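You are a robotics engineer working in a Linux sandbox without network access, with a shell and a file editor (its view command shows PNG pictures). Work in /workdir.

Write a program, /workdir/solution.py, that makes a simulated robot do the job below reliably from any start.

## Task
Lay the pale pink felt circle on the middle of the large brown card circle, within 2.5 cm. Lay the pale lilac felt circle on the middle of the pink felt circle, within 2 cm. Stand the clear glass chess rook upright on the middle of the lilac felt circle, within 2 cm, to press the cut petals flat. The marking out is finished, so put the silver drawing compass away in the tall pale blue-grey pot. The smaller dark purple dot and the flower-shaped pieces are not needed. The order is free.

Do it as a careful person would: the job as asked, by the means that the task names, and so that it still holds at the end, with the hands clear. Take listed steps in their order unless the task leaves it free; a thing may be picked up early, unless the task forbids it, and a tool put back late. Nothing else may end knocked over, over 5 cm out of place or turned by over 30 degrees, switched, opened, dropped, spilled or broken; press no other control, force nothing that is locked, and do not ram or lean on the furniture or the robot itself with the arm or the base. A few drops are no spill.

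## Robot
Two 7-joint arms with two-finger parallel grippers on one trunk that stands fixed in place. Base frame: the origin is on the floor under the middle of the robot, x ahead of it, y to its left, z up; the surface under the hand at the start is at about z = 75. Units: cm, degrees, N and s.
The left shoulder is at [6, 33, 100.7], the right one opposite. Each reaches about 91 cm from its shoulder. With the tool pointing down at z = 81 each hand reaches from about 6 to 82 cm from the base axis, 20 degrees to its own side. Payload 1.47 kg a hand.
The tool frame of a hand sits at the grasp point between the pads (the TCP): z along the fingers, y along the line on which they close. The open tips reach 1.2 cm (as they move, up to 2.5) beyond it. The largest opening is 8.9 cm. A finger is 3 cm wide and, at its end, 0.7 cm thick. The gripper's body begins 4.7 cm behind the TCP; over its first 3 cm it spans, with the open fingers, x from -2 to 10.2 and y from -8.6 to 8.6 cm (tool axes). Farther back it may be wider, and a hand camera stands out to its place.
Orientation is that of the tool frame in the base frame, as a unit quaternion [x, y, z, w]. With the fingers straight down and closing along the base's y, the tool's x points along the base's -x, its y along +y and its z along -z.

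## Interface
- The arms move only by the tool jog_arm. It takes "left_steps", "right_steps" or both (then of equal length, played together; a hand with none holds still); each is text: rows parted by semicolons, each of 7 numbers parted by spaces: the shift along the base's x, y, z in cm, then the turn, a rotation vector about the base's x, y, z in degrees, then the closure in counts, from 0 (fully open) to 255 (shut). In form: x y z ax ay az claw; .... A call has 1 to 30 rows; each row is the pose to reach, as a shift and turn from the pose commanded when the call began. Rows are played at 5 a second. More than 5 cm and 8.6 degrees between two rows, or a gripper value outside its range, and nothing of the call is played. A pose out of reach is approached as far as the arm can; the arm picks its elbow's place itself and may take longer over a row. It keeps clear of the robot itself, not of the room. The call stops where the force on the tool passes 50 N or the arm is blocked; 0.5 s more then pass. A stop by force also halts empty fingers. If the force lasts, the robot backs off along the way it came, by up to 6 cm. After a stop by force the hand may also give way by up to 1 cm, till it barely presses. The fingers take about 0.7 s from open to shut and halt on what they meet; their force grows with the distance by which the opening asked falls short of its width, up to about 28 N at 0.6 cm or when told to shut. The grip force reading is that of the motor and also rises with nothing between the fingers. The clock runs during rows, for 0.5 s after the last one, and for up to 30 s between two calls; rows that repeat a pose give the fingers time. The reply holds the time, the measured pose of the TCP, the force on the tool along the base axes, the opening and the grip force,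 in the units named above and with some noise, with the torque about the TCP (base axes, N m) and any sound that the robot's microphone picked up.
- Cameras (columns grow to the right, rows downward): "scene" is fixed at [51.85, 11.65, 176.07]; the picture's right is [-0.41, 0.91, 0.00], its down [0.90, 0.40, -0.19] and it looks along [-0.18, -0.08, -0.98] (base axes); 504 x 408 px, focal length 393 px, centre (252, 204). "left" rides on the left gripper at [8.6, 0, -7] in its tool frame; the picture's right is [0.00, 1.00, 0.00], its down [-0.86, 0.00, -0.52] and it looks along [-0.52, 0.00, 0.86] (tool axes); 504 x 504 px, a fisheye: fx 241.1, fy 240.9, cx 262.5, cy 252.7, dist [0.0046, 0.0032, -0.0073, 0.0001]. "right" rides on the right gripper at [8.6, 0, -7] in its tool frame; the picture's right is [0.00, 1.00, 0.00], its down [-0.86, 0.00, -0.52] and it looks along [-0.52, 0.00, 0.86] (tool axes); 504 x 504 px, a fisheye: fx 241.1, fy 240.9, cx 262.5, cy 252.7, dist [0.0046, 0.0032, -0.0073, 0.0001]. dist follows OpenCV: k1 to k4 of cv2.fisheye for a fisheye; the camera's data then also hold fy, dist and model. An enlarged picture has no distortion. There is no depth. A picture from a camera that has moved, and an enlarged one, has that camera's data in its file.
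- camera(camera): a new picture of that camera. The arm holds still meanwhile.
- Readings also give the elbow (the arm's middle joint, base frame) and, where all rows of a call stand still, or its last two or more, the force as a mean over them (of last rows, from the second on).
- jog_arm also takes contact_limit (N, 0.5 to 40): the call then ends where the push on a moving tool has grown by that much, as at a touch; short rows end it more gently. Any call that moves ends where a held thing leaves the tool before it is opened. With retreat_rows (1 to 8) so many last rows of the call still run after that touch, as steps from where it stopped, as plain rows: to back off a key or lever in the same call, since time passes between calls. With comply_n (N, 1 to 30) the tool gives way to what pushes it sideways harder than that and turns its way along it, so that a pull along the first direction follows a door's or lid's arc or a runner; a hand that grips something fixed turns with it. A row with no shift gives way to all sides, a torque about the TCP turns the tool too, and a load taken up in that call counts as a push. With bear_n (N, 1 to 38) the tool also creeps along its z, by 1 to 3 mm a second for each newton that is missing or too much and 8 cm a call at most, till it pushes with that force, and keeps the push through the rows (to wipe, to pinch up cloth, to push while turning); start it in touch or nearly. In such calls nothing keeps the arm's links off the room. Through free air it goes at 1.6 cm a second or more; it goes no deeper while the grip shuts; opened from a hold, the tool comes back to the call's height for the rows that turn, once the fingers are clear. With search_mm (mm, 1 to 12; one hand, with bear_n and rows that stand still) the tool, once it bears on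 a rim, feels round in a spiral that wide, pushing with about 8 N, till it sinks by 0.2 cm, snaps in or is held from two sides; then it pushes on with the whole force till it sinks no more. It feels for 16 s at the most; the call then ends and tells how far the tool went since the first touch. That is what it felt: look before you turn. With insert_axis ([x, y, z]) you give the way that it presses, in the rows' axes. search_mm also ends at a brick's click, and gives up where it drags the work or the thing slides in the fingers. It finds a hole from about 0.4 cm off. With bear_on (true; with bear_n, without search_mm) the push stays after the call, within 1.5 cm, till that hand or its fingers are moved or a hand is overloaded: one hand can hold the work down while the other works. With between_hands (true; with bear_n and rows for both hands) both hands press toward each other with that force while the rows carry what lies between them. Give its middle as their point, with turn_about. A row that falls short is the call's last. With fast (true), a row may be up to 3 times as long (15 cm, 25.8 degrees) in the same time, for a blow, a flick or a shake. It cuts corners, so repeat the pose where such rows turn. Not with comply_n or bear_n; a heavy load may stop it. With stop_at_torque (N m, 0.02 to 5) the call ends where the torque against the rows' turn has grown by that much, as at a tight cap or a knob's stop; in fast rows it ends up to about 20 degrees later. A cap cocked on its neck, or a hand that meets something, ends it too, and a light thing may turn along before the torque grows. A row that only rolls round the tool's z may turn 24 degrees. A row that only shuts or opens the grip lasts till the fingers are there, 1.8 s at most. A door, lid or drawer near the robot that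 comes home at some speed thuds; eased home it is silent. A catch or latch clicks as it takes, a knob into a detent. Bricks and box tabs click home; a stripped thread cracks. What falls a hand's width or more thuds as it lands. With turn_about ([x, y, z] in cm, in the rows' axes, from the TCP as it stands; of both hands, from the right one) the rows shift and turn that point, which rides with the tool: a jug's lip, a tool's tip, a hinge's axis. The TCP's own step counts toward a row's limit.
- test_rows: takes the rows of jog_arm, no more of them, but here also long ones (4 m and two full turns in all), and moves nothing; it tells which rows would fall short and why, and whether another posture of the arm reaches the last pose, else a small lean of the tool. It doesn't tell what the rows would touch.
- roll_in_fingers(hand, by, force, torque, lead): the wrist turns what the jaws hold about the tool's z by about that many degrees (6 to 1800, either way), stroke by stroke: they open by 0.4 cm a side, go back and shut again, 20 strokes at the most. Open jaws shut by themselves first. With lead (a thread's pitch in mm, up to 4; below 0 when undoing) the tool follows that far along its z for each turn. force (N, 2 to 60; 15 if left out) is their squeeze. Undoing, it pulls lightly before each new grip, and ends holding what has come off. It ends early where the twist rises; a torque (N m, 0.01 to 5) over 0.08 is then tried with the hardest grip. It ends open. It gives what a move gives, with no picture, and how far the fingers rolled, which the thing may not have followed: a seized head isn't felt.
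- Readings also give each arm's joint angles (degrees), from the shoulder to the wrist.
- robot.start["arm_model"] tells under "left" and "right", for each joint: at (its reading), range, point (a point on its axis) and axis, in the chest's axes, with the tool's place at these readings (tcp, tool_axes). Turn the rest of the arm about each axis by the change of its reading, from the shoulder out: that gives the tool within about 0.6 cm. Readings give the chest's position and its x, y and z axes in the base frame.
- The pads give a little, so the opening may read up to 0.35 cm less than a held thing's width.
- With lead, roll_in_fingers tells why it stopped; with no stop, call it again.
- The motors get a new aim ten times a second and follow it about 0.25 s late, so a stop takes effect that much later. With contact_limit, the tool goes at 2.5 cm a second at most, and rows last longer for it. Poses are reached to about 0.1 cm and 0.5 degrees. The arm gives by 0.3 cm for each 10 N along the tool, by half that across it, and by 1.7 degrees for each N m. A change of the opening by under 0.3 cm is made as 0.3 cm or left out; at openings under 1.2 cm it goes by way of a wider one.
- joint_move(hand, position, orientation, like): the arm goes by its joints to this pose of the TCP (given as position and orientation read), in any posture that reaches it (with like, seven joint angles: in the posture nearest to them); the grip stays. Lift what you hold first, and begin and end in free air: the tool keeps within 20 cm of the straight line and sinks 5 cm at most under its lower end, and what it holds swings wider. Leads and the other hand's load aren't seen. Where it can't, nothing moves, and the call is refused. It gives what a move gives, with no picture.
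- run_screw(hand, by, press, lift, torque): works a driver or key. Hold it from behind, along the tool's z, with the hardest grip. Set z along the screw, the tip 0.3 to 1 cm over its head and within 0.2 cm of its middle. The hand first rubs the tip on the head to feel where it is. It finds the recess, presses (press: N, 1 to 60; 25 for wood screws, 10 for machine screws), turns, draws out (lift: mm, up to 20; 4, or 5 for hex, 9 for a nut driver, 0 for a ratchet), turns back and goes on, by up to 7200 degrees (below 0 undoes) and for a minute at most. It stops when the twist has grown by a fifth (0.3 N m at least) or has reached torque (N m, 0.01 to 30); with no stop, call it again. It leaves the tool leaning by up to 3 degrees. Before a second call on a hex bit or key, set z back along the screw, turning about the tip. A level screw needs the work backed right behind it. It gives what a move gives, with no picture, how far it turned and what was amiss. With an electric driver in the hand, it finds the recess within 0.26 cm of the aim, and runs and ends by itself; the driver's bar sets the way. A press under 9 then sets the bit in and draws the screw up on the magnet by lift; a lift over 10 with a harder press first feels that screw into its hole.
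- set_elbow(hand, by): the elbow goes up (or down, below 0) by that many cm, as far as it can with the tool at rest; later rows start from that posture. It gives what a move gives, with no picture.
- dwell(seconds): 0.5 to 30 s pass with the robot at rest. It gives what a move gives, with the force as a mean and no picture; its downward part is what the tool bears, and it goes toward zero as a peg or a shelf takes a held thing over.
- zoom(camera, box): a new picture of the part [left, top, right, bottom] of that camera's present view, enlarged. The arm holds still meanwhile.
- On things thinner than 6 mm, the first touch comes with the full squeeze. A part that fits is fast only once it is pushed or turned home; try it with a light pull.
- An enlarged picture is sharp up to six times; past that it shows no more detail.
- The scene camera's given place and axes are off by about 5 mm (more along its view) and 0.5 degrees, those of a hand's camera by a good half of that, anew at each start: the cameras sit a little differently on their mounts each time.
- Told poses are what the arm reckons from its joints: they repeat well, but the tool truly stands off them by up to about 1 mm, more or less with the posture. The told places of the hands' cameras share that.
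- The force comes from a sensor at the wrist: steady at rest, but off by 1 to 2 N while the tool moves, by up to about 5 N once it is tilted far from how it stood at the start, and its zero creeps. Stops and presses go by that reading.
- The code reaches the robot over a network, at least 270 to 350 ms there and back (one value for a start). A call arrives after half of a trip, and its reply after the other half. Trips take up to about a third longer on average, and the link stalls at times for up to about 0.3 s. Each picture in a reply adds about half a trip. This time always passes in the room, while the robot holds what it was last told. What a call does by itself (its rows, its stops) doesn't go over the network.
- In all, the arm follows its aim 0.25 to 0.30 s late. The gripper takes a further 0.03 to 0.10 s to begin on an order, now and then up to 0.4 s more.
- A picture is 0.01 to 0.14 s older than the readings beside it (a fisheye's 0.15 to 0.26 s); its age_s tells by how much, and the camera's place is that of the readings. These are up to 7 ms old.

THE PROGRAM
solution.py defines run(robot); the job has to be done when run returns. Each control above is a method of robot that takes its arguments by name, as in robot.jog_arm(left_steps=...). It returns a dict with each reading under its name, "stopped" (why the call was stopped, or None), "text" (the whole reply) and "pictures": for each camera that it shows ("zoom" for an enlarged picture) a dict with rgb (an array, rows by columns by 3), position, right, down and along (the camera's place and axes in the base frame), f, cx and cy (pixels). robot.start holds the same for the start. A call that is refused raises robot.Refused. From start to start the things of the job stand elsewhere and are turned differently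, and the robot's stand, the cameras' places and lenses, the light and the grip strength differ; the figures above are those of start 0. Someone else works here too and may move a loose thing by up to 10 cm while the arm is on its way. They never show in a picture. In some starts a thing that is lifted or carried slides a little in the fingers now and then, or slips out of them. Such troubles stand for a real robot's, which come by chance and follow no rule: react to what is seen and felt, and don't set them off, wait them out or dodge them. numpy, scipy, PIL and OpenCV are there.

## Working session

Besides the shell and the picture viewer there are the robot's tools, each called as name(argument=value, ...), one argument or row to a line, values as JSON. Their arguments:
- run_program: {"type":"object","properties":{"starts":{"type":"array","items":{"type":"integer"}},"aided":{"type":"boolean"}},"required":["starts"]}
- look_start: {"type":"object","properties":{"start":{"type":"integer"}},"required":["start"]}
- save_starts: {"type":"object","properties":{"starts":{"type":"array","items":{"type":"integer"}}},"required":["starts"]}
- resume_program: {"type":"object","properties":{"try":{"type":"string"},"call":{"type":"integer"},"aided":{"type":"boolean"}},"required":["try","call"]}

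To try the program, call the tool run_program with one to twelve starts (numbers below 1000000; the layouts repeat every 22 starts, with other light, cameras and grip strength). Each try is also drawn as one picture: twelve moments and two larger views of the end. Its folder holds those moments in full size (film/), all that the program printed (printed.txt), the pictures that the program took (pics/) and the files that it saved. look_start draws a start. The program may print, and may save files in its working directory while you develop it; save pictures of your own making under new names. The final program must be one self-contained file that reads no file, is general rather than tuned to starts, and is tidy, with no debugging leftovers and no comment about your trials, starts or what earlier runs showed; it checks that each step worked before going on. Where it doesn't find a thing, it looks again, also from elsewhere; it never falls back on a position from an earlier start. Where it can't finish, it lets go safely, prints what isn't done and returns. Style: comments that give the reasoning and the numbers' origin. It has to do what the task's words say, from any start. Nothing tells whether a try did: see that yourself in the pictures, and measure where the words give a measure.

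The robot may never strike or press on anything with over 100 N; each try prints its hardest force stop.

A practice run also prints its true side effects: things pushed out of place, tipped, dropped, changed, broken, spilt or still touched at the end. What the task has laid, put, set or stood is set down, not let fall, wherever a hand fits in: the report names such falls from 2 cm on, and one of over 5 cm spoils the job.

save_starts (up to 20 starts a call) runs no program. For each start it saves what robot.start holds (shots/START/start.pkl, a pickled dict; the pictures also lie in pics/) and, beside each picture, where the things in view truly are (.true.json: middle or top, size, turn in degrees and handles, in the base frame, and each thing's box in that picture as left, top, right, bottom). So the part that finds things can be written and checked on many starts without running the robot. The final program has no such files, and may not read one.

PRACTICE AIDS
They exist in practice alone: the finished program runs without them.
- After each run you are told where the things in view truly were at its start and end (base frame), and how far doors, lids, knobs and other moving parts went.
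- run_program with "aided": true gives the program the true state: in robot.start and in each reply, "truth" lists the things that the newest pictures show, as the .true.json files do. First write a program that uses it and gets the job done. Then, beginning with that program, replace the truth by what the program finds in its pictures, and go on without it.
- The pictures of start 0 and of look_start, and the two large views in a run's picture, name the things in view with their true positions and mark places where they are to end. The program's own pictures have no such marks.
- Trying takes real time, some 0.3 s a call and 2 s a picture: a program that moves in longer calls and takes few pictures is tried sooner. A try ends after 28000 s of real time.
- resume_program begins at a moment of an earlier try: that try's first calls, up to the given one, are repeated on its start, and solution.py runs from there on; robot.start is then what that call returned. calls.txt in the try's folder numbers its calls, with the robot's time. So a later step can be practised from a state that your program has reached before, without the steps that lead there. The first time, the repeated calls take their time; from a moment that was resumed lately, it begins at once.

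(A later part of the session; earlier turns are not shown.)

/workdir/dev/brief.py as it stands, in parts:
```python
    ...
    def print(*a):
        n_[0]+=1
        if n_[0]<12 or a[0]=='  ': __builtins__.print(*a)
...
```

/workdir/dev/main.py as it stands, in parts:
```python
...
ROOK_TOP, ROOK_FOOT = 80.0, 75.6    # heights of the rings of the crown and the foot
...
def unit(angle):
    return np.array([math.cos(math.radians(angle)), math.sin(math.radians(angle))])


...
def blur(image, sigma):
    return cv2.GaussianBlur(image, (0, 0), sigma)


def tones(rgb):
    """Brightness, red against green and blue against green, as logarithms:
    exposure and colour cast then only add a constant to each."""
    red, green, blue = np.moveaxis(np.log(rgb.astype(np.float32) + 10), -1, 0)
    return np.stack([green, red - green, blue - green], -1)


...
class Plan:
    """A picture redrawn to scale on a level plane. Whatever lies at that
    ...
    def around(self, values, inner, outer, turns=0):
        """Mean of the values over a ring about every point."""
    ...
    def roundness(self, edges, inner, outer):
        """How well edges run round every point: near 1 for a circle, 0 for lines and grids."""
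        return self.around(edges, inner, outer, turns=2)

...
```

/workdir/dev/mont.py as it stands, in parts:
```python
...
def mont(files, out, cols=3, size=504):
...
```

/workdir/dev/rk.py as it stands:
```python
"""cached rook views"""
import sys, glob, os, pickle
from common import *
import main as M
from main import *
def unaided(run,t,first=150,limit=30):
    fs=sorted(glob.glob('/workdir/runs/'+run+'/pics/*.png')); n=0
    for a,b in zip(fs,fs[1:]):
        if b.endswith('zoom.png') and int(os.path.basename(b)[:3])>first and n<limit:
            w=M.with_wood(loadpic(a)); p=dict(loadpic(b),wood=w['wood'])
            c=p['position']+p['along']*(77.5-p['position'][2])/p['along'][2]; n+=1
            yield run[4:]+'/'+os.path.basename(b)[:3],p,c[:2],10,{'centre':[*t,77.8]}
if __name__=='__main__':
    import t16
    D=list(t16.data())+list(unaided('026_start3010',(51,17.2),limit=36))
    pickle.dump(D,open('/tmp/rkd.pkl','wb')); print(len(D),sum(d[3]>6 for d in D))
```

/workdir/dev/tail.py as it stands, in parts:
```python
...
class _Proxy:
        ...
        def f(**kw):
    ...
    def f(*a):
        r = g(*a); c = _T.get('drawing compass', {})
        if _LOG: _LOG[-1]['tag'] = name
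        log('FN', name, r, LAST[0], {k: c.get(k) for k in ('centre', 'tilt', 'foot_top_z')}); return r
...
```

run_program(
  starts=[3010,1020,4005],
  aided=true,
)

```text
start 3010: the program ran to its end; ended at 322 s after 174 calls; force stops 0; side effects: none; picture: runs/028_start3010/film.png
truly, at the start (base frame, cm): pink felt circle middle [45.0, -7.5, 75.1], its own corners [[42.9, -5.4, 75.1], [42.9, -9.6, 75.1], [47.1, -9.6, 75.1], [47.1, -5.4, 75.1]], 100% lying open; large card circle middle [64.0, -6.0, 75.0], its own corners [[58.3, -0.3, 75.0], [58.3, -11.7, 75.0], [69.7, -11.7, 75.0], [69.7, -0.3, 75.0]], 100% lying open; lilac felt circle middle [45.0, -14.5, 75.1], its own corners [[42.9, -12.4, 75.1], [42.9, -16.6, 75.1], [47.1, -16.6, 75.1], [47.1, -12.4, 75.1]], 100% lying open; glass chess rook middle [51.0, 17.2, 77.8], turned -20.0 degrees; drawing compass middle [49.5, -0.4, 75.4], turned -155.0 degrees; pencil pot middle [74.0, 26.0, 79.7], turned -90.0 degrees; small purple felt dot middle [37.0, -21.0, 75.1], its own corners [[35.6, -19.6, 75.1], [35.6, -22.4, 75.1], [38.4, -22.4, 75.1], [38.4, -19.6, 75.1]], 100% lying open; small white felt dot middle [51.5, -8.5, 75.1], its own corners [[50.1, -7.1, 75.1], [50.1, -9.9, 75.1], [52.9, -9.9, 75.1], [52.9, -7.1, 75.1]], 100% lying open; coral felt flower middle [43.8, -21.8, 75.1], its own corners [[42.1, -19.5, 75.1], [41.0, -22.7, 75.1], [46.6, -22.7, 75.1], [45.5, -19.5, 75.1]], 100% lying open; compass leg middle [47.0, 2.3, 75.3], turned to 48.1 degrees (shut 8.0, open 90.0); glue gun switch middle [45.0, -38.0, 87.6], slid to 0.0 (shut 0.0, open 1.2); light felt leaf middle [51.5, -17.0, 75.1], its own corners [[50.2, -14.5, 75.1], [50.8, -18.4, 75.1], [52.8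, -19.5, 75.1], [52.2, -15.6, 75.1]], 100% lying open; pink felt flower middle [38.0, -27.0, 75.1], its own corners [[36.3, -24.7, 75.1], [35.2, -27.9, 75.1], [40.8, -27.9, 75.1], [39.7, -24.7, 75.1]], 100% lying open; glue gun trigger middle [45.0, -36.2, 82.1], slid to -0.0 (shut 0.0, open 1.2); lilac felt sheet middle [46.4, 36.4, 75.4], its own corners [[36.8, 47.4, 75.3], [34.7, 25.8, 75.1], [55.6, 23.3, 75.4], [54.8, 49.8, 75.4]], 100% lying open; dark felt leaf middle [56.2, -21.6, 75.1], its own corners [[53.5, -20.2, 75.1], [54.6, -22.3, 75.1], [58.5, -22.8, 75.1], [57.4, -20.7, 75.1]], 100% lying open
truly, at the end (base frame, cm): pink felt circle middle [63.5, -6.6, 75.3], its own corners [[61.4, -4.7, 75.7], [61.5, -8.8, 75.2], [65.7, -8.7, 75.4], [65.6, -4.5, 75.3]], 100% lying open; large card circle middle [63.8, -6.2, 75.0], its own corners [[58.1, -0.4, 75.0], [58.1, -11.9, 75.0], [69.5, -11.9, 75.0], [69.6, -0.5, 75.0]], 100% lying open; lilac felt circle middle [63.4, -6.7, 75.5], its own corners [[61.3, -4.7, 75.9], [61.3, -8.7, 75.5], [65.5, -8.7, 75.7], [65.5, -4.5, 75.5]], 100% lying open; glass chess rook middle [63.5, -6.7, 77.9], turned -21.0 degrees; drawing compass middle [76.0, 27.1, 80.7], turned -57.0 degrees; pencil pot middle [74.0, 26.0, 79.7], turned -90.0 degrees; glue gun switch middle [45.0, -38.0, 87.6], slid to 0.0 (shut 0.0, open 1.2); glue stick middle [45.0, -44.6, 85.7], slid to 0.0 (shut 0.0, open 6.8); cordless glue gun middle [45.0, -35.9, 81.1], turned -90.0 degrees; lilac felt sheet middle [46.4, 36.4, 75.4], its own corners [[36.8, 47.4, 75.3], [34.7, 25.8, 75.1], [55.6, 23.3, 75.4], [54.8, 49.8, 75.4]], 100% lying open; pink felt flower middle [38.0, -27.0, 75.1], its own corners [[36.3, -24.7, 75.1], [35.2, -27.9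, 75.1], [40.8, -27.9, 75.1], [39.7, -24.7, 75.1]], 100% lying open; pink felt sheet middle [47.2, 47.8, 75.4], its own corners [[35.7, 56.0, 75.1], [34.6, 42.8, 75.1], [54.0, 35.4, 75.5], [57.0, 62.1, 75.2]], 100% lying open; small purple felt dot middle [37.0, -21.0, 75.1], its own corners [[35.6, -19.6, 75.1], [35.6, -22.4, 75.1], [38.4, -22.4, 75.1], [38.4, -19.6, 75.1]], 100% lying open; coral felt flower middle [43.8, -21.8, 75.1], its own corners [[42.1, -19.5, 75.1], [41.0, -22.7, 75.1], [46.6, -22.7, 75.1], [45.5, -19.5, 75.1]], 100% lying open; cutting mat middle [54.6, 30.6, 75.1], turned -90.0 degrees; chalk pencil middle [58.0, -48.0, 75.4], turned -76.0 degrees
truly, parts that move: compass leg turns from 8 (shut) to 90 (open) degrees: 48.1 at the start, 16.8 to 48.1 on the way, 16.8 at the end; glue gun switch slides from 0 (shut) to 12 (open) mm: 0 at the start, 0 to 0 on the way, 0 at the end; glue gun trigger slides from 0 (shut) to 12 (open) mm: -0 at the start, -0 to -0 on the way, -0 at the end; glue stick slides from 0 (shut) to 68 (open) mm: 0 at the start, 0 to 0 on the way, 0 at the end
Done: the stack is built, and the compass is in the pot.

start 1020: the program ran to its end; ended at 336 s after 180 calls; force stops 0; side effects: none; picture: runs/028_start1020/film.png
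truly, at the start (base frame, cm): pink felt circle middle [45.0, -12.5, 75.1], its own corners [[42.9, -10.4, 75.1], [42.9, -14.6, 75.1], [47.1, -14.6, 75.1], [47.1, -10.4, 75.1]], 100% lying open; large card circle middle [64.0, -11.0, 75.0], its own corners [[58.3, -5.3, 75.0], [58.3, -16.7, 75.0], [69.7, -16.7, 75.0], [69.7, -5.3, 75.0]], 100% lying open; lilac felt circle middle [45.0, -19.5, 75.1], its own corners [[42.9, -17.4, 75.1], [42.9, -21.6, 75.1], [47.1, -21.6, 75.1], [47.1, -17.4, 75.1]], 100% lying open; glass chess rook middle [46.7, 4.8, 77.8], turned 70.0 degrees; drawing compass middle [52.9, -1.1, 75.4], turned 2.0 degrees; pencil pot middle [74.0, 21.0, 79.7], turned -90.0 degrees; small white felt dot middle [51.5, -13.5, 75.1], its own corners [[50.1, -12.1, 75.1], [50.1, -14.9, 75.1], [52.9, -14.9, 75.1], [52.9, -12.1, 75.1]], 100% lying open; glue gun switch middle [45.0, -43.0, 87.6], slid to 0.0 (shut 0.0, open 1.2); light felt leaf middle [51.5, -22.1, 75.1], its own corners [[50.2, -19.6, 75.1], [50.8, -23.4, 75.1], [52.8, -24.5, 75.1], [52.2, -20.6, 75.1]], 100% lying open; coral felt flower middle [43.8, -26.8, 75.1], its own corners [[42.1, -24.5, 75.1], [41.0, -27.7, 75.1], [46.6, -27.7, 75.1], [45.5, -24.5, 75.1]], 100% lying open; small purple felt dot middle [37.0, -26.0, 75.1], its own corners [[35.6, -24.6, 75.1], [35.6, -27.4, 75.1], [38.4, -27.4, 75.1], [38.4, -24.6, 75.1]], 100% lying open; glue gun trigger middle [45.0, -41.2, 82.1], slid to -0.0 (shut 0.0, open 1.2); compass leg middle [54.1, -4.6, 75.3], turned to 48.1 degrees (shut 8.0, open 90.0); pink felt flower middle [38.0, -32.0, 75.1], its own corners [[36.3, -29.7, 75.1], [35.2, -32.9, 75.1], [40.8, -32.9, 75.1], [39.7, -29.7, 75.1]], 100% lying open; dark felt leaf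 middle [56.2, -26.6, 75.1], its own corners [[53.5, -25.2, 75.1], [54.6, -27.3, 75.1], [58.5, -27.8, 75.1], [57.4, -25.7, 75.1]], 100% lying open; cordless glue gun middle [45.0, -40.9, 81.1], turned -90.0 degrees
truly, at the end (base frame, cm): pink felt circle middle [63.4, -11.7, 75.3], its own corners [[61.3, -9.6, 75.6], [61.3, -13.7, 75.3], [65.5, -13.7, 75.5], [65.5, -9.6, 75.3]], 100% lying open; large card circle middle [63.8, -11.1, 75.0], its own corners [[58.1, -5.4, 75.0], [58.1, -16.8, 75.0], [69.5, -16.9, 75.0], [69.6, -5.4, 75.0]], 100% lying open; lilac felt circle middle [63.2, -11.7, 75.5], its own corners [[61.1, -9.7, 75.9], [61.1, -13.7, 75.6], [65.3, -13.7, 75.7], [65.3, -9.6, 75.5]], 100% lying open; glass chess rook middle [63.3, -11.8, 77.9], turned 67.0 degrees; drawing compass middle [76.5, 21.6, 80.7], turned -80.0 degrees; pencil pot middle [74.0, 21.0, 79.7], turned -90.0 degrees; glue gun switch middle [45.0, -43.0, 87.6], slid to 0.0 (shut 0.0, open 1.2); glue stick middle [45.0, -49.6, 85.7], slid to 0.0 (shut 0.0, open 6.8); cordless glue gun middle [45.0, -40.9, 81.1], turned -90.0 degrees; pink felt flower middle [38.0, -32.0, 75.1], its own corners [[36.3, -29.7, 75.1], [35.2, -32.9, 75.1], [40.8, -32.9, 75.1], [39.7, -29.7, 75.1]], 100% lying open; pink felt sheet middle [47.2, 42.8, 75.4], its own corners [[35.8, 51.0, 75.1], [34.6, 37.8, 75.1], [54.0, 30.4, 75.5], [57.0, 57.1, 75.2]], 100% lying open; small purple felt dot middle [37.0, -26.0, 75.1], its own corners [[35.6, -24.6, 75.1], [35.6, -27.4, 75.1], [38.4, -27.4, 75.1], [38.4, -24.6, 75.1]], 100% lying open; lilac felt sheet middle [46.4, 31.4, 75.4], its own corners [[36.8, 42.4, 75.3], [34.7, 20.8, 75.1], [55.6, 18.3, 75.4], [54.8, 44.8, 75.4]], 100% lying open; coral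 felt flower middle [43.8, -26.8, 75.1], its own corners [[42.1, -24.5, 75.1], [41.0, -27.7, 75.1], [46.6, -27.7, 75.1], [45.5, -24.5, 75.1]], 100% lying open; light felt leaf middle [51.5, -22.1, 75.1], its own corners [[50.2, -19.6, 75.1], [50.8, -23.4, 75.1], [52.8, -24.5, 75.1], [52.2, -20.6, 75.1]], 100% lying open; cutting mat middle [54.6, 25.6, 75.1], turned -90.0 degrees
truly, parts that move: glue gun switch slides from 0 (shut) to 12 (open) mm: 0 at the start, 0 to 0 on the way, 0 at the end; glue gun trigger slides from 0 (shut) to 12 (open) mm: -0 at the start, -0 to -0 on the way, -0 at the end; compass leg turns from 8 (shut) to 90 (open) degrees: 48.1 at the start, 16.1 to 48.1 on the way, 16.1 at the end; glue stick slides from 0 (shut) to 68 (open) mm: 0 at the start, 0 to 0 on the way, 0 at the end
Done: the stack is built, and the compass is in the pot.

start 4005: the program ran to its end; ended at 331 s after 178 calls; force stops 0; side effects: none; picture: runs/028_start4005/film.png
truly, at the start (base frame, cm): pink felt circle middle [40.0, -12.5, 75.1], its own corners [[37.9, -10.4, 75.1], [37.9, -14.6, 75.1], [42.1, -14.6, 75.1], [42.1, -10.4, 75.1]], 100% lying open; large card circle middle [59.0, -11.0, 75.0], its own corners [[53.3, -5.3, 75.0], [53.3, -16.7, 75.0], [64.7, -16.7, 75.0], [64.7, -5.3, 75.0]], 100% lying open; lilac felt circle middle [40.0, -19.5, 75.1], its own corners [[37.9, -17.4, 75.1], [37.9, -21.6, 75.1], [42.1, -21.6, 75.1], [42.1, -17.4, 75.1]], 100% lying open; glass chess rook middle [40.9, 16.0, 77.8], turned -82.0 degrees; drawing compass middle [41.0, -5.1, 75.4], turned -39.0 degrees; pencil pot middle [69.0, 21.0, 79.7], turned -90.0 degrees; compass leg middle [39.6, -8.5, 75.3], turned to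 48.1 degrees (shut 8.0, open 90.0); small white felt dot middle [46.5, -13.5, 75.1], its own corners [[45.1, -12.1, 75.1], [45.1, -14.9, 75.1], [47.9, -14.9, 75.1], [47.9, -12.1, 75.1]], 100% lying open; light felt leaf middle [46.5, -22.1, 75.1], its own corners [[45.2, -19.6, 75.1], [45.8, -23.4, 75.1], [47.8, -24.5, 75.1], [47.2, -20.6, 75.1]], 100% lying open; coral felt flower middle [38.8, -26.8, 75.1], its own corners [[37.1, -24.5, 75.1], [36.0, -27.7, 75.1], [41.6, -27.7, 75.1], [40.5, -24.5, 75.1]], 100% lying open; small purple felt dot middle [32.0, -26.0, 75.1], its own corners [[30.6, -24.6, 75.1], [30.6, -27.4, 75.1], [33.4, -27.4, 75.1], [33.4, -24.6, 75.1]], 100% lying open; glue gun switch middle [40.0, -43.0, 87.6], slid to 0.0 (shut 0.0, open 1.2); lilac felt sheet middle [41.4, 31.4, 75.4], its own corners [[31.8, 42.4, 75.3], [29.7, 20.8, 75.1], [50.6, 18.3, 75.4], [49.8, 44.8, 75.4]], 100% lying open; dark felt leaf middle [51.2, -26.6, 75.1], its own corners [[48.5, -25.2, 75.1], [49.6, -27.3, 75.1], [53.5, -27.8, 75.1], [52.4, -25.7, 75.1]], 100% lying open; cutting mat middle [49.6, 25.6, 75.1], turned -90.0 degrees; pink felt flower middle [33.0, -32.0, 75.1], its own corners [[31.3, -29.7, 75.1], [30.2, -32.9, 75.1], [35.8, -32.9, 75.1], [34.7, -29.7, 75.1]], 100% lying open
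truly, at the end (base frame, cm): pink felt circle middle [58.6, -11.4, 75.3], its own corners [[56.3, -9.6, 75.6], [56.7, -13.6, 75.3], [60.9, -13.2, 75.5], [60.5, -9.1, 75.3]], 100% lying open; large card circle middle [58.8, -11.1, 75.0], its own corners [[53.1, -5.4, 75.0], [53.1, -16.8, 75.0], [64.6, -16.7, 75.0], [64.5, -5.3, 75.0]], 100% lying open; lilac felt circle middle [59.0, -11.3, 75.5], its own corners [[56.9, -9.3, 75.8], [56.9, -13.4, 75.5], [61.0, -13.2, 76.0], [61.1, -9.2, 75.4]], 100% lying open; glass chess rook middle [59.2, -11.2, 77.9], turned -83.0 degrees; drawing compass middle [70.4, 22.6, 80.6], turned -40.0 degrees; pencil pot middle [69.0, 21.0, 79.7], turned -90.0 degrees; glue gun switch middle [40.0, -43.0, 87.6], slid to 0.0 (shut 0.0, open 1.2); glue stick middle [40.0, -49.6, 85.7], slid to 0.0 (shut 0.0, open 6.8); cordless glue gun middle [40.0, -40.9, 81.1], turned -90.0 degrees; pink felt flower middle [33.0, -32.0, 75.1], its own corners [[31.3, -29.7, 75.1], [30.2, -32.9, 75.1], [35.8, -32.9, 75.1], [34.7, -29.7, 75.1]], 100% lying open; pink felt sheet middle [42.2, 42.8, 75.4], its own corners [[30.8, 51.0, 75.1], [29.6, 37.8, 75.1], [49.0, 30.4, 75.5], [52.0, 57.1, 75.2]], 100% lying open; lilac felt sheet middle [41.4, 31.4, 75.4], its own corners [[31.8, 42.4, 75.3], [29.7, 20.8, 75.1], [50.6, 18.3, 75.4], [49.8, 44.8, 75.4]], 100% lying open; small purple felt dot middle [32.0, -26.0, 75.1], its own corners [[30.6, -24.6, 75.1], [30.6, -27.4, 75.1], [33.4, -27.4, 75.1], [33.4, -24.6, 75.1]], 100% lying open; coral felt flower middle [38.8, -26.8, 75.1], its own corners [[37.1, -24.5, 75.1], [36.0, -27.7, 75.1], [41.6, -27.7, 75.1], [40.5, -24.5, 75.1]], 100% lying open; cutting mat middle [49.6, 25.6, 75.1], turned -90.0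 degrees; light felt leaf middle [46.5, -22.1, 75.1], its own corners [[45.2, -19.6, 75.1], [45.8, -23.4, 75.1], [47.8, -24.5, 75.1], [47.2, -20.6, 75.1]], 100% lying open
truly, parts that move: compass leg turns from 8 (shut) to 90 (open) degrees: 48.1 at the start, 17 to 48.1 on the way, 17 at the end; glue gun switch slides from 0 (shut) to 12 (open) mm: 0 at the start, 0 to 0 on the way, 0 at the end; glue stick slides from 0 (shut) to 68 (open) mm: 0 at the start, 0 to 0 on the way, 0 at the end; glue gun trigger slides from 0 (shut) to 12 (open) mm: -0 at the start, -0 to -0 on the way, -0 at the end
Done: the stack is built, and the compass is in the pot.
```

```bash
cd /workdir && python3 dev/brief.py 028; grep -n "fingers stand" -r runs/026_start3009/printed.txt; sed -n 1,400p runs/026_start3009/calls.txt | cut -c1-170 | sed -n 75,112p
```

```text
== 028_start1020
  0 FN see_held_compass ((0.0), (0.0)) 0.98 
  0 FN pot_is_filled True 0.11 
  BIG 0 SEE rook pic 147 [ 51.06 -12.77] score 0.19 err [ -2.14 -24.67] true [53.2 11.9]
   pink .88 .89 .87 .92 .92 .92 .87 .87 .86 .96 .94 -.13 -.16 | pot .86 .81 .79 | compass .82 .81 .80 | card .81 .88 .68 .80 .79 .81 | lilac .82 .81 .80 .92 .91 .92 | rook .28 .63 -.14 !.19 -.22 .23 .56 .50 .77
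== 028_start3010
  0 FN see_held_compass ((0.0), (0.25)) 0.99 
  0 FN pot_is_filled True 0.13 
  BIG 0 SEE rook pic 134 [51.61 -7.99] score 0.20 err [  0.61 -25.19] true [51.  17.2]
  BIG 0 SEE rook pic 141 [51.6  -7.94] score 0.19 err [  0.6  -25.14] true [51.  17.2]
   pink .92 .94 .91 .90 .89 .88 .90 .90 .91 .97 .94 -.16 -.21 | pot .84 .79 .78 | compass .75 .73 .70 | card .81 .68 .78 .80 .79 | lilac .86 .85 .87 .90 .89 .91 | rook !.20 -.19 !.19 -.20 .29 .52 .44 .75
== 028_start4005
  0 FN see_held_compass ((0.0), (0.0)) 0.86 
  0 FN pot_is_filled True 0.20 
  BIG 0 SEE rook pic 138 [ 46.75 -13.5 ] score 0.17 err [  5.85 -29.5 ] true [40.9 16. ]
  BIG 0 SEE rook pic 145 [ 46.77 -13.54] score 0.18 err [  5.87 -29.54] true [40.9 16. ]
   pink .98 .97 .98 .93 .93 .94 .94 .99 .99 1.00 1.00 1.00 -.03 -.08 | pot .79 .79 .77 .77 | compass .83 .80 .79 | card .81 .49 .79 .80 .80 | lilac .95 .97 .99 .98 .99 .98 | rook !.17 -.21 !.18 -.19 .28 .43 .38 .73
1:Trouble: the fingers stand 0.00 cm apart: no proper hold on the pink
75 148.5 s camera
76 150.3 s jog_arm
77 150.7 s camera
78 153.9 s jog_arm
79 156.6 s jog_arm
80 158.0 s jog_arm
81 167.4 s jog_arm
82 168.9 s jog_arm
83 170.5 s jog_arm
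84 172.6 s jog_arm
85 174.2 s jog_arm
86 174.5 s camera
87 176.7 s jog_arm
88 177.1 s camera
89 179.2 s jog_arm
90 180.9 s jog_arm
91 181.2 s camera
92 183.0 s jog_arm
93 183.3 s camera
94 186.5 s jog_arm
95 189.4 s jog_arm
96 190.8 s jog_arm
97 199.1 s jog_arm
98 200.7 s jog_arm
99 202.6 s jog_arm
100 202.9 s camera
101 204.9 s jog_arm
102 206.8 s jog_arm
103 209.9 s jog_arm
104 211.3 s jog_arm
105 214.8 s jog_arm
106 216.2 s jog_arm
107 218.3 s jog_arm
108 219.9 s jog_arm
109 223.1 s jog_arm
110 225.1 s jog_arm
111 226.8 s jog_arm
112 228.8 s jog_arm
```

```bash
cd /workdir/dev && cat t16.py | head -30; cat mont.py; grep "SEE rook" ../runs/028_start4005/out.txt | cut -c1-120; ls ../runs/028_start4005/pics | grep zoom.png | tail -9
```

```text
import sys, glob, os, pickle
from common import *
import main as M
from main import *
def data():
    for run in ['010_start3','010_start8','010_start20']+[f'011_start{s}' for s in (1,7,9,14,17)]:
        for t,f,e in tagged(run):
            if t in ('rook_tile','rook_near','rook_hover','rook_mid','rook_set'):
                p=loadpic(f); w=M.with_wood(loadpic(prev))['wood']
                ray=p['along']+(252-p['cx'])/p['f']*p['right']+(252-p['cy'])/p['f']*p['down']
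                c=p['position']+ray*(77.5-p['position'][2])/ray[2]
                yield run[4:]+'/'+f[-12:-9],dict(p,wood=w),c[:2],10 if t=='rook_tile' else 3,e['truth'].get('glass chess rook')
            prev=f
    for r in sorted(glob.glob('/workdir/runs/01[2-9]*')+glob.glob('/workdir/runs/0[2-9]*')):
        run=r.split('/')[-1]; seen=set()
        try: L=logged(run)
        except Exception: continue
        for e,f in L:
            if e['tag']=='see_rook' and run[:3]!='015':
                key=(tuple(np.round(e['near'])),e['reach'],round(json.load(open(f[:-4]+'.json'))['position'][2]))
                if key not in seen:
                    seen.add(key)
                    p=loadpic(f); p['wood']=M.with_wood(loadpic(prev))['wood']
                    yield run[4:]+'/%d'%e['n'],p,np.array(e['near']),e['reach'],e['truth'].get('glass chess rook')
            prev=f
def one(d):
    name,p,near,reach,t=d
    pc=22
    crown = Plan(p, near, reach, 2, ROOK_TOP, pc); foot = Plan(p, near, reach, 2, ROOK_FOOT, pc)
    c=crown.roundness(crown.edges(), 0.68, 1.1).clip(0); fe=foot.edges(); f=foot.roundness(fe, 1.38, 1.54).clip(0)
import sys, cv2, numpy as np
def mont(files, out, cols=3, size=504):
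    ims=[]
    for f in files:
        im=cv2.imread(f) if isinstance(f,str) else f
        h,w=im.shape[:2]; k=size/max(h,w)
        im=cv2.resize(im,None,fx=k,fy=k,interpolation=cv2.INTER_AREA if k<1 else cv2.INTER_CUBIC)
        t=np.zeros((size,size,3),np.uint8); t[:im.shape[0],:im.shape[1]]=im[:size,:size]
        if isinstance(f,str): cv2.putText(t,f.split('/')[-1][:-4],(4,14),0,0.45,(0,255,0),1)
        ims.append(t)
    while len(ims)%cols: ims.append(np.zeros((size,size,3),np.uint8))
    cv2.imwrite(out,np.vstack([np.hstack(ims[i:i+cols]) for i in range(0,len(ims),cols)]))
if __name__=='__main__':
    mont(sys.argv[3:],'/workdir/view/m.png',int(sys.argv[1]),int(sys.argv[2]))
    0 SEE rook pic 138 [ 46.75 -13.5 ] score 0.17 err [  5.85 -29.5 ] true [40.9 16. ]
    0 SEE rook pic 142 None score 0.21 err None true [40.9 16. ]
    0 SEE rook pic 145 [ 46.77 -13.54] score 0.18 err [  5.87 -29.54] true [40.9 16. ]
    0 SEE rook pic 149 None score 0.19 err None true [40.9 16. ]
    0 SEE rook pic 152 [40.4  15.91] score 0.28 err [-0.5  -0.09] true [40.9 16. ]
    0 SEE rook pic 156 [40.93 15.86] score 0.43 err [ 0.03 -0.14] true [40.9 16. ]
    0 SEE rook pic 159 [40.95 15.85] score 0.38 err [ 0.05 -0.15] true [40.9 16. ]
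    0 SEE rook pic 177 [ 58.89 -11.47] score 0.73 err [-0.31 -0.27] true [ 59.2 -11.2]
090_zoom.png
168_zoom.png
172_zoom.png
176_zoom.png
180_zoom.png
183_zoom.png
187_zoom.png
191_zoom.png
211_zoom.png
```

```bash
cd /workdir/dev && P=../runs/028_start4005/pics; python3 mont.py 3 400 $P/168_zoom.png $P/172_zoom.png $P/183_zoom.png $P/187_zoom.png $P/191_zoom.png $P/211_zoom.png; python3 rk.py
```

```text
316 192
```

View /workdir/view/m.png

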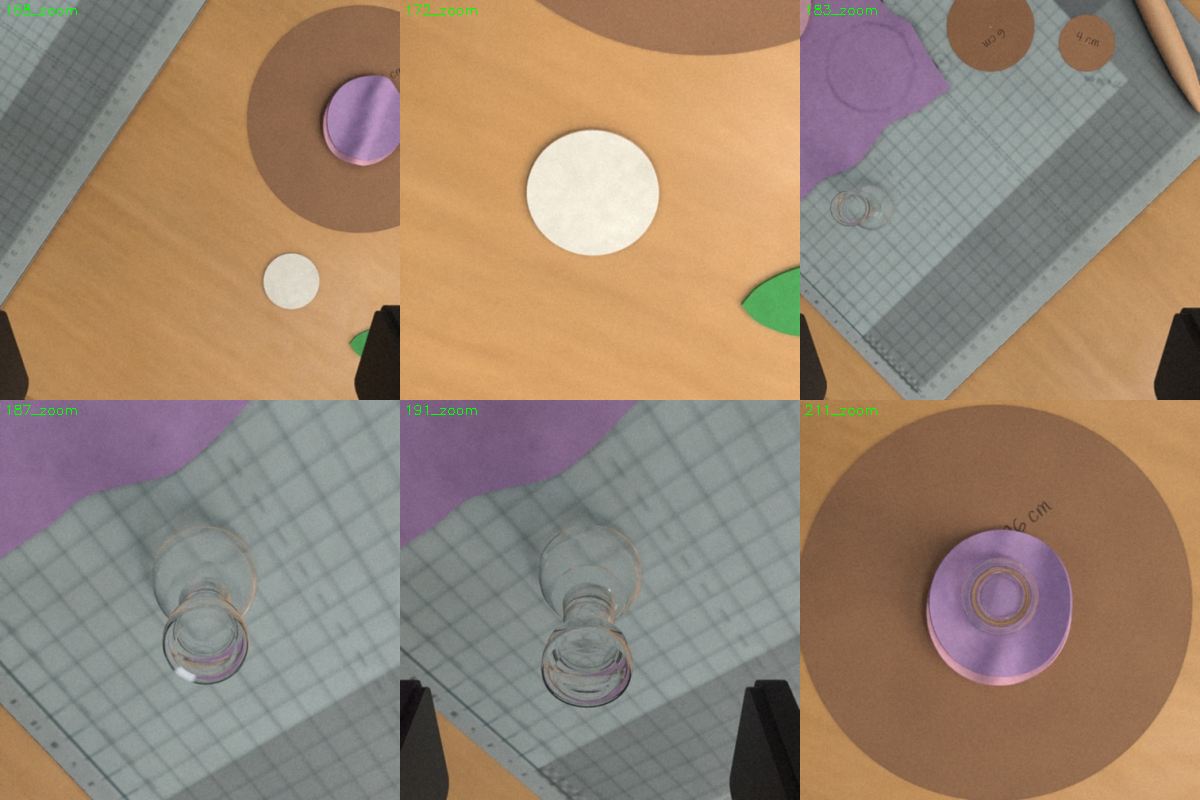

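```bash
cd /workdir/dev && cat > t28.py <<'E'
import pickle,sys
from rk import *
D=pickle.load(open('/tmp/rkd.pkl','rb'))
def edges(self,s0,width,w):
    smooth = blur(self.tones, s0)
    detail = (smooth - blur(smooth, width)) * np.float32(w)
    slope = cv2.Sobel(detail, -1, 1, 0) + 1j * cv2.Sobel(detail, -1, 0, 1)
    doubled = (slope ** 2).sum(-1)
    energy = blur((abs(slope) ** 2).sum(-1), 1)
    noise = 2 * np.median(energy[self.seen]) + 1e-6 if self.seen.any() else 1
    return (blur(doubled.real, 1) + 1j * blur(doubled.imag, 1)) / (energy + noise)
V=eval(sys.argv[1]); mode=sys.argv[2]
def one(i):
    name,p,near,reach,t=D[i]
    out=[]
    for aa,s0,width,w in V:
        q=p
        if aa:
            per=p['f']/np.linalg.norm(np.array([*near,77.5])-p['position'])/22
            if per>1.05: q=dict(p,rgb=blur(p['rgb'].astype(np.float32),aa*math.sqrt(per*per-1)))
        crown = Plan(q, near, reach, 2, ROOK_TOP, 22); foot = Plan(q, near, reach, 2, ROOK_FOOT, 22)
        op = np.linalg.norm([crown.around(tone, 0.65, 0.85) - crown.around(tone, 1.3, 1.7) for tone in np.moveaxis(crown.tones, -1, 0)], axis=0)
        d=np.full(op.shape,99.) if t is None else np.linalg.norm(crown.xy-t['centre'][:2],axis=-1)
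        inside=t is not None and abs(near-t['centre'][:2]).max()<reach-1 and t['centre'][2]<79.5
        c=crown.roundness(edges(crown,s0,width,w), 0.68, 1.1).clip(0); f=foot.roundness(edges(foot,s0,width,w), 1.38, 1.54).clip(0)
        s=(np.cbrt(c*c*f)-(op-0.2).clip(0)*1.5)*crown.within
        b=np.unravel_index((s*(d>3)).argmax(),s.shape); a=np.unravel_index((s*(d<1)).argmax(),s.shape)
        out.append((s[a] if inside else np.nan,s[b],c[a],f[a],np.percentile(s[crown.within],99)))
    return out
from multiprocessing import Pool
I=[i for i,d in enumerate(D) if (d[3]>6)==(mode=='wide')]
with Pool(2) as P: R=np.array(P.map(one,I,4))
pickle.dump((V,I,R),open('/tmp/rk4.pkl','wb'))
for k,v in enumerate(V):
    x=R[:,k]; o=np.argsort(np.nan_to_num(x[:,0],nan=9))[:7]; f=np.argsort(-x[:,1])[:7]
    print(v,'T',x[o,0].round(2),'med %.2f'%np.nanmedian(x[:,0]),'F',x[f,1].round(2))
    if k==0: print('   ',[D[I[j]][0] for j in o],x[o,2].round(2),x[o,3].round(2),'\n   ',[D[I[j]][0] for j in f])
    if mode=='wide':
        thr=np.clip(2.7*x[:,4],.15,.31); print('   margin',np.sort(x[:,0]/thr)[:8].round(2),'false rate %.2f'%np.mean(x[:,1]>thr))
E
OMP_NUM_THREADS=1 python3 t28.py "[(0,.6,1.4,(1,1.5,1.5)),(.5,.6,1.4,(1,1.5,1.5)),(.5,.6,1.4,(1,3,3)),(.5,.8,1.6,(1,1.5,1.5)),(.5,.8,1.6,(1,3,3)),(.5,.8,1.6,(1,3,1.5)),(0,.8,1.6,(1,3,3)),(.5,.6,1.4,(1,5,5))]" near
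```

```text
(0, 0.6, 1.4, (1, 1.5, 1.5)) T [0.38 0.43 0.44 0.46 0.48 0.48 0.49] med 0.58 F [0.32 0.29 0.29 0.28 0.28 0.28 0.28]
    ['start4005/159', 'start4005/156', 'start3010/155', 'start5/451', 'start17/128', 'start1017/142', 'start1138/153'] [0.51 0.59 0.5  0.53 0.53 0.54 0.54] [0.22 0.23 0.33 0.35 0.39 0.39 0.4 ] 
    ['start2/143', 'start2011/159', 'start2/157', 'start10/588', 'start2011/112', 'start10/340', 'start2/146']
(0.5, 0.6, 1.4, (1, 1.5, 1.5)) T [0.4  0.45 0.46 0.47 0.48 0.49 0.5 ] med 0.60 F [0.35 0.31 0.3  0.29 0.29 0.29 0.29]
(0.5, 0.6, 1.4, (1, 3, 3)) T [0.41 0.47 0.48 0.51 0.51 0.51 0.52] med 0.62 F [0.31 0.31 0.3  0.28 0.28 0.28 0.27]
(0.5, 0.8, 1.6, (1, 1.5, 1.5)) T [0.4  0.44 0.45 0.46 0.47 0.47 0.47] med 0.58 F [0.36 0.32 0.32 0.32 0.31 0.31 0.3 ]
(0.5, 0.8, 1.6, (1, 3, 3)) T [0.42 0.47 0.5  0.5  0.5  0.5  0.5 ] med 0.61 F [0.33 0.33 0.31 0.3  0.3  0.3  0.29]
(0.5, 0.8, 1.6, (1, 3, 1.5)) T [0.42 0.48 0.49 0.5  0.5  0.5  0.5 ] med 0.61 F [0.34 0.32 0.31 0.31 0.3  0.3  0.29]
(0, 0.8, 1.6, (1, 3, 3)) T [0.4  0.46 0.48 0.49 0.5  0.5  0.5 ] med 0.60 F [0.32 0.31 0.3  0.29 0.29 0.29 0.28]
(0.5, 0.6, 1.4, (1, 5, 5)) T [0.4  0.47 0.48 0.48 0.48 0.51 0.51] med 0.62 F [0.32 0.3  0.28 0.27 0.27 0.27 0.26]
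```

```bash
cd /workdir/dev && cat > t29.py <<'E'
import pickle,sys
from rk import *
from mont import mont
D=pickle.load(open('/tmp/rkd.pkl','rb'))
ims=[]
for name,p,near,reach,t in D:
    if name in ('start4005/159','start4005/156','start3010/155','start5/451'):
        c=np.array(t['centre'][:2])
        for h,rs in ((ROOK_FOOT,(1.38,1.54)),(ROOK_TOP,(.68,1.1))):
            pl=Plan(p,c,.5,2,h,60); x=pl.tones-np.median(pl.tones.reshape(-1,3),0)
            im=np.dstack([x[...,0]+2*x[...,2],x[...,0],x[...,0]+2*x[...,1]]); im=np.clip(128+im*300,0,255).astype(np.uint8).copy()
            n=len(im)//2
            for r in rs:
                for a in range(0,360,15): cv2.circle(im,tuple(np.rint(n+60*r*unit(a)).astype(int).tolist()),1,(0,255,0),-1)
            ims.append(im)
        foot=Plan(p,c,.5,2,ROOK_FOOT,22); e=foot.edges()
        print(name,t['centre'],[round(float((foot.roundness(e,r-.08,r+.08)*foot.within).max()),2) for r in np.arange(1.2,1.7,.05)])
mont(ims,'/workdir/view/m.png',4,300)
E
python3 t29.py
```

```text
start5/451 [41.7, 16.0, 77.8] [0.22, 0.22, 0.22, 0.21, 0.24, 0.27, 0.3, 0.37, 0.41, 0.41]
start3010/155 [51.0, 17.2, 77.8] [0.21, 0.22, 0.21, 0.21, 0.24, 0.31, 0.34, 0.39, 0.41, 0.38]
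start4005/156 [40.9, 16.0, 77.8] [0.17, 0.19, 0.19, 0.2, 0.21, 0.22, 0.25, 0.32, 0.37, 0.37]
start4005/159 [40.9, 16.0, 77.8] [0.18, 0.2, 0.21, 0.22, 0.22, 0.21, 0.2, 0.25, 0.31, 0.38]
```

View /workdir/view/m.png

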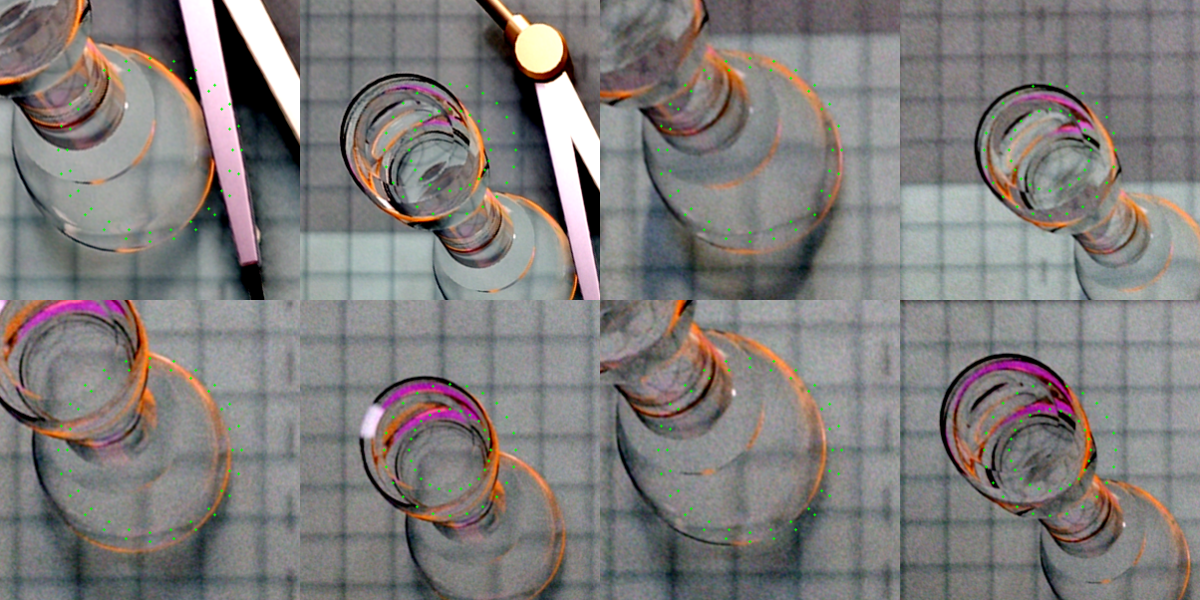

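```bash
cd /workdir/dev && cat > t30.py <<'E'
import pickle,sys
from rk import *
D=pickle.load(open('/tmp/rkd.pkl','rb'))
def edges(self,s0=.6,width=1.4,w=(1,2.5,2.5)):
    smooth = blur(self.tones, s0)
    detail = (smooth - blur(smooth, width)) * np.float32(w)
    slope = cv2.Sobel(detail, -1, 1, 0) + 1j * cv2.Sobel(detail, -1, 0, 1)
    doubled = (slope ** 2).sum(-1)
    energy = blur((abs(slope) ** 2).sum(-1), 1)
    noise = 2 * np.median(energy[self.seen]) + 1e-6 if self.seen.any() else 1
    return (blur(doubled.real, 1) + 1j * blur(doubled.imag, 1)) / (energy + noise)
FT=eval(sys.argv[1]); CR=eval(sys.argv[2]); mode=sys.argv[3]
def one(i):
    name,p,near,reach,t=D[i]
    P={}
    def plan(h):
        if h not in P: pl=Plan(p,near,reach,2,h,22); P[h]=pl,edges(pl)
        return P[h]
    crown=plan(CR[0][0])[0]
    op = np.linalg.norm([crown.around(tone, 0.65, 0.85) - crown.around(tone, 1.3, 1.7) for tone in np.moveaxis(crown.tones, -1, 0)], axis=0)
    d=np.full(op.shape,99.) if t is None else np.linalg.norm(crown.xy-t['centre'][:2],axis=-1)
    inside=t is not None and abs(near-t['centre'][:2]).max()<reach-1 and t['centre'][2]<79.5
    C=[plan(h)[0].roundness(plan(h)[1],a,b).clip(0) for h,a,b in CR]; F=[plan(h)[0].roundness(plan(h)[1],a,b).clip(0) for h,a,b in FT]
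    out=[]
    for c in C:
      for f in F:
        s=(np.cbrt(c*c*f)-(op-0.2).clip(0)*1.5)*crown.within
        out.append(((s*(d<1)).max() if inside else np.nan,(s*(d>3)).max(),np.percentile(s[crown.within],99)))
    return out
from multiprocessing import Pool
I=[i for i,d in enumerate(D) if (d[3]>6)==(mode=='wide')]
with Pool(2) as P: R=np.array(P.map(one,I,4))
pickle.dump((I,R),open('/tmp/rk5.pkl','wb'))
rows=[]
for k,v in enumerate(itertools.product(CR,FT)):
    x=R[:,k]; T=np.sort(x[:,0]); T=T[~np.isnan(T)]; F=-np.sort(-x[:,1])
    if mode=='wide': T=T[1:]
    thr=np.clip(2.7*x[:,2],.15,.31); m=np.sort(x[:,0]/thr)[1:4]
    rows.append((T[:5].mean()/F[:5].mean() if mode!='wide' else T[:8].mean()/np.percentile(F,85),v,T[:4].round(2),round(np.median(T),2),F[:4].round(2),*((m.round(2),round(np.mean(x[:,1]>thr),2)) if mode=='wide' else ())))
for r in [rows[0]]+sorted(rows,key=lambda r:-r[0])[:10]: print('%.2f'%r[0],*r[1:])
E
time OMP_NUM_THREADS=1 python3 t30.py "[(75.6,1.38,1.54)]+[(h,a,b) for h in (75.6,75.9,76.2) for a,b in ((1.4,1.6),(1.4,1.7),(1.5,1.7),(1.5,1.65),(1.55,1.75))]" "[(80,.68,1.1),(80,.68,1.2),(80.3,.68,1.1),(80.3,.8,1.15),(80.6,.68,1.1)]" near
```

```text
1.57 ((80, 0.68, 1.1), (75.6, 1.38, 1.54)) [0.38 0.44 0.44 0.48] 0.59 [0.3  0.29 0.28 0.27]
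1.77 ((80.3, 0.8, 1.15), (76.2, 1.5, 1.65)) [0.43 0.48 0.49 0.55] 0.64 [0.3  0.29 0.28 0.28]
1.72 ((80.3, 0.8, 1.15), (75.9, 1.5, 1.65)) [0.46 0.46 0.49 0.52] 0.64 [0.3  0.29 0.29 0.28]
1.72 ((80.3, 0.8, 1.15), (76.2, 1.5, 1.7)) [0.4  0.47 0.48 0.53] 0.63 [0.3  0.28 0.28 0.28]
1.72 ((80, 0.68, 1.2), (75.6, 1.5, 1.65)) [0.41 0.46 0.51 0.51] 0.62 [0.29 0.29 0.29 0.27]
1.71 ((80, 0.68, 1.2), (75.6, 1.4, 1.6)) [0.37 0.46 0.47 0.47] 0.61 [0.27 0.27 0.26 0.26]
1.70 ((80.3, 0.8, 1.15), (76.2, 1.4, 1.7)) [0.42 0.45 0.47 0.53] 0.62 [0.29 0.28 0.28 0.28]
1.70 ((80, 0.68, 1.2), (75.6, 1.38, 1.54)) [0.36 0.44 0.45 0.46] 0.59 [0.26 0.26 0.26 0.26]
1.70 ((80.3, 0.8, 1.15), (76.2, 1.4, 1.6)) [0.42 0.46 0.48 0.51] 0.64 [0.29 0.29 0.29 0.28]
1.69 ((80.3, 0.8, 1.15), (75.9, 1.4, 1.7)) [0.43 0.44 0.48 0.5 ] 0.62 [0.29 0.29 0.28 0.27]
1.69 ((80, 0.68, 1.2), (75.6, 1.5, 1.7)) [0.42 0.44 0.5  0.5 ] 0.61 [0.3  0.3  0.29 0.27]
real	0m27.591s
user	0m47.381s
sys	0m2.434s
```

```bash
cd /workdir/dev && sed -i 's/F=\[plan(h)\[0\].roundness(plan(h)\[1\],a,b).clip(0) for h,a,b in FT\]/F=[maximum_filter(plan(h)[0].roundness(plan(h)[1],a,b).clip(0),m) for h,a,b,m in FT]/' t30.py && time OMP_NUM_THREADS=1 python3 t30.py "[(75.6,1.38,1.54,1)]+[(h,a,b,m) for h in (75.6,75.9,76.2) for a,b in ((1.45,1.65),(1.5,1.7),(1.5,1.65),(1.55,1.65)) for m in (1,3,5,7,9)]" "[(80,.68,1.1),(80,.68,1.2),(80,.8,1.2),(80,.9,1.2),(80.3,.8,1.15),(80.3,.9,1.15),(80.3,.8,1.2)]" near
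```

```text
1.57 ((80, 0.68, 1.1), (75.6, 1.38, 1.54, 1)) [0.38 0.44 0.44 0.48] 0.59 [0.3  0.29 0.28 0.27]
1.82 ((80, 0.9, 1.2), (75.6, 1.55, 1.65, 1)) [0.47 0.48 0.52 0.54] 0.66 [0.3  0.29 0.28 0.28]
1.82 ((80.3, 0.9, 1.15), (76.2, 1.5, 1.65, 1)) [0.43 0.5  0.51 0.57] 0.66 [0.29 0.29 0.28 0.28]
1.81 ((80, 0.9, 1.2), (75.6, 1.55, 1.65, 3)) [0.47 0.49 0.53 0.57] 0.67 [0.31 0.29 0.29 0.29]
1.81 ((80.3, 0.9, 1.15), (76.2, 1.5, 1.65, 3)) [0.44 0.5  0.52 0.57] 0.66 [0.3  0.29 0.29 0.28]
1.81 ((80.3, 0.8, 1.2), (76.2, 1.5, 1.65, 1)) [0.42 0.48 0.49 0.54] 0.63 [0.28 0.28 0.27 0.27]
1.81 ((80, 0.8, 1.2), (75.6, 1.5, 1.65, 1)) [0.43 0.47 0.51 0.54] 0.65 [0.29 0.28 0.28 0.27]
1.80 ((80.3, 0.9, 1.15), (76.2, 1.45, 1.65, 1)) [0.44 0.49 0.49 0.56] 0.66 [0.29 0.29 0.28 0.28]
1.80 ((80, 0.8, 1.2), (75.6, 1.55, 1.65, 1)) [0.45 0.46 0.52 0.53] 0.65 [0.29 0.29 0.28 0.27]
1.80 ((80.3, 0.8, 1.2), (76.2, 1.5, 1.65, 3)) [0.43 0.49 0.5  0.55] 0.63 [0.29 0.28 0.28 0.28]
1.80 ((80, 0.9, 1.2), (75.6, 1.5, 1.7, 1)) [0.45 0.48 0.51 0.53] 0.65 [0.29 0.29 0.28 0.28]
real	1m10.781s
user	2m7.405s
sys	0m4.190s
```

```bash
cd /workdir/dev && sed -i 's/w=(1,2.5,2.5))/w=eval(os.environ["W"]))/' t30.py && for W in "(1,1.5,1.5)" "(1,2.5,2.5)"; do for m in near wide; do echo $W $m; W=$W OMP_NUM_THREADS=1 python3 t30.py "[(75.6,1.38,1.54,1),(75.6,1.53,1.67,1),(75.6,1.48,1.66,1)]" "[(80,.68,1.1),(80,.85,1.2)]" $m | head -5; done; done
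```

```text
(1,1.5,1.5) near
1.49 ((80, 0.68, 1.1), (75.6, 1.38, 1.54, 1)) [0.38 0.43 0.44 0.46] 0.58 [0.32 0.29 0.29 0.28]
1.81 ((80, 0.85, 1.2), (75.6, 1.48, 1.66, 1)) [0.46 0.49 0.53 0.55] 0.64 [0.29 0.29 0.28 0.28]
1.78 ((80, 0.85, 1.2), (75.6, 1.53, 1.67, 1)) [0.47 0.48 0.52 0.53] 0.64 [0.3  0.3  0.29 0.28]
1.69 ((80, 0.85, 1.2), (75.6, 1.38, 1.54, 1)) [0.38 0.45 0.5  0.5 ] 0.6 [0.28 0.28 0.28 0.27]
1.49 ((80, 0.68, 1.1), (75.6, 1.38, 1.54, 1)) [0.38 0.43 0.44 0.46] 0.58 [0.32 0.29 0.29 0.28]
(1,1.5,1.5) wide
1.08 ((80, 0.68, 1.1), (75.6, 1.38, 1.54, 1)) [0.21 0.23 0.24 0.25] 0.53 [0.49 0.42 0.35 0.34] [1.1  1.17 1.3 ] 0.16
1.08 ((80, 0.68, 1.1), (75.6, 1.38, 1.54, 1)) [0.21 0.23 0.24 0.25] 0.53 [0.49 0.42 0.35 0.34] [1.1  1.17 1.3 ] 0.16
1.06 ((80, 0.85, 1.2), (75.6, 1.48, 1.66, 1)) [0.22 0.23 0.24 0.25] 0.52 [0.36 0.34 0.34 0.32] [1.04 1.13 1.25] 0.16
1.06 ((80, 0.68, 1.1), (75.6, 1.48, 1.66, 1)) [0.2  0.23 0.24 0.25] 0.51 [0.46 0.4  0.37 0.35] [1.24 1.25 1.26] 0.18
1.06 ((80, 0.68, 1.1), (75.6, 1.53, 1.67, 1)) [0.2  0.23 0.23 0.26] 0.51 [0.45 0.4  0.37 0.35] [1.23 1.24 1.32] 0.18
(1,2.5,2.5) near
1.57 ((80, 0.68, 1.1), (75.6, 1.38, 1.54, 1)) [0.38 0.44 0.44 0.48] 0.59 [0.3  0.29 0.28 0.27]
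1.81 ((80, 0.85, 1.2), (75.6, 1.53, 1.67, 1)) [0.46 0.47 0.52 0.53] 0.65 [0.29 0.28 0.28 0.28]
1.79 ((80, 0.85, 1.2), (75.6, 1.48, 1.66, 1)) [0.44 0.46 0.51 0.54] 0.65 [0.28 0.28 0.28 0.28]
1.64 ((80, 0.85, 1.2), (75.6, 1.38, 1.54, 1)) [0.37 0.44 0.47 0.48] 0.62 [0.3  0.27 0.27 0.27]
1.58 ((80, 0.68, 1.1), (75.6, 1.48, 1.66, 1)) [0.4  0.46 0.47 0.5 ] 0.62 [0.34 0.31 0.31 0.27]
(1,2.5,2.5) wide
0.87 ((80, 0.68, 1.1), (75.6, 1.38, 1.54, 1)) [0.18 0.19 0.19 0.2 ] 0.49 [0.44 0.41 0.35 0.34] [0.83 0.97 1.06] 0.15
0.88 ((80, 0.68, 1.1), (75.6, 1.48, 1.66, 1)) [0.17 0.18 0.19 0.22] 0.49 [0.41 0.39 0.35 0.35] [0.94 1.07 1.16] 0.17
0.88 ((80, 0.68, 1.1), (75.6, 1.53, 1.67, 1)) [0.17 0.18 0.19 0.21] 0.48 [0.4  0.39 0.35 0.35] [0.99 1.11 1.17] 0.18
0.87 ((80, 0.85, 1.2), (75.6, 1.48, 1.66, 1)) [0.17 0.18 0.2  0.21] 0.48 [0.34 0.32 0.32 0.31] [0.74 0.88 0.95] 0.16
0.87 ((80, 0.68, 1.1), (75.6, 1.38, 1.54, 1)) [0.18 0.19 0.19 0.2 ] 0.49 [0.44 0.41 0.35 0.34] [0.83 0.97 1.06] 0.15
```

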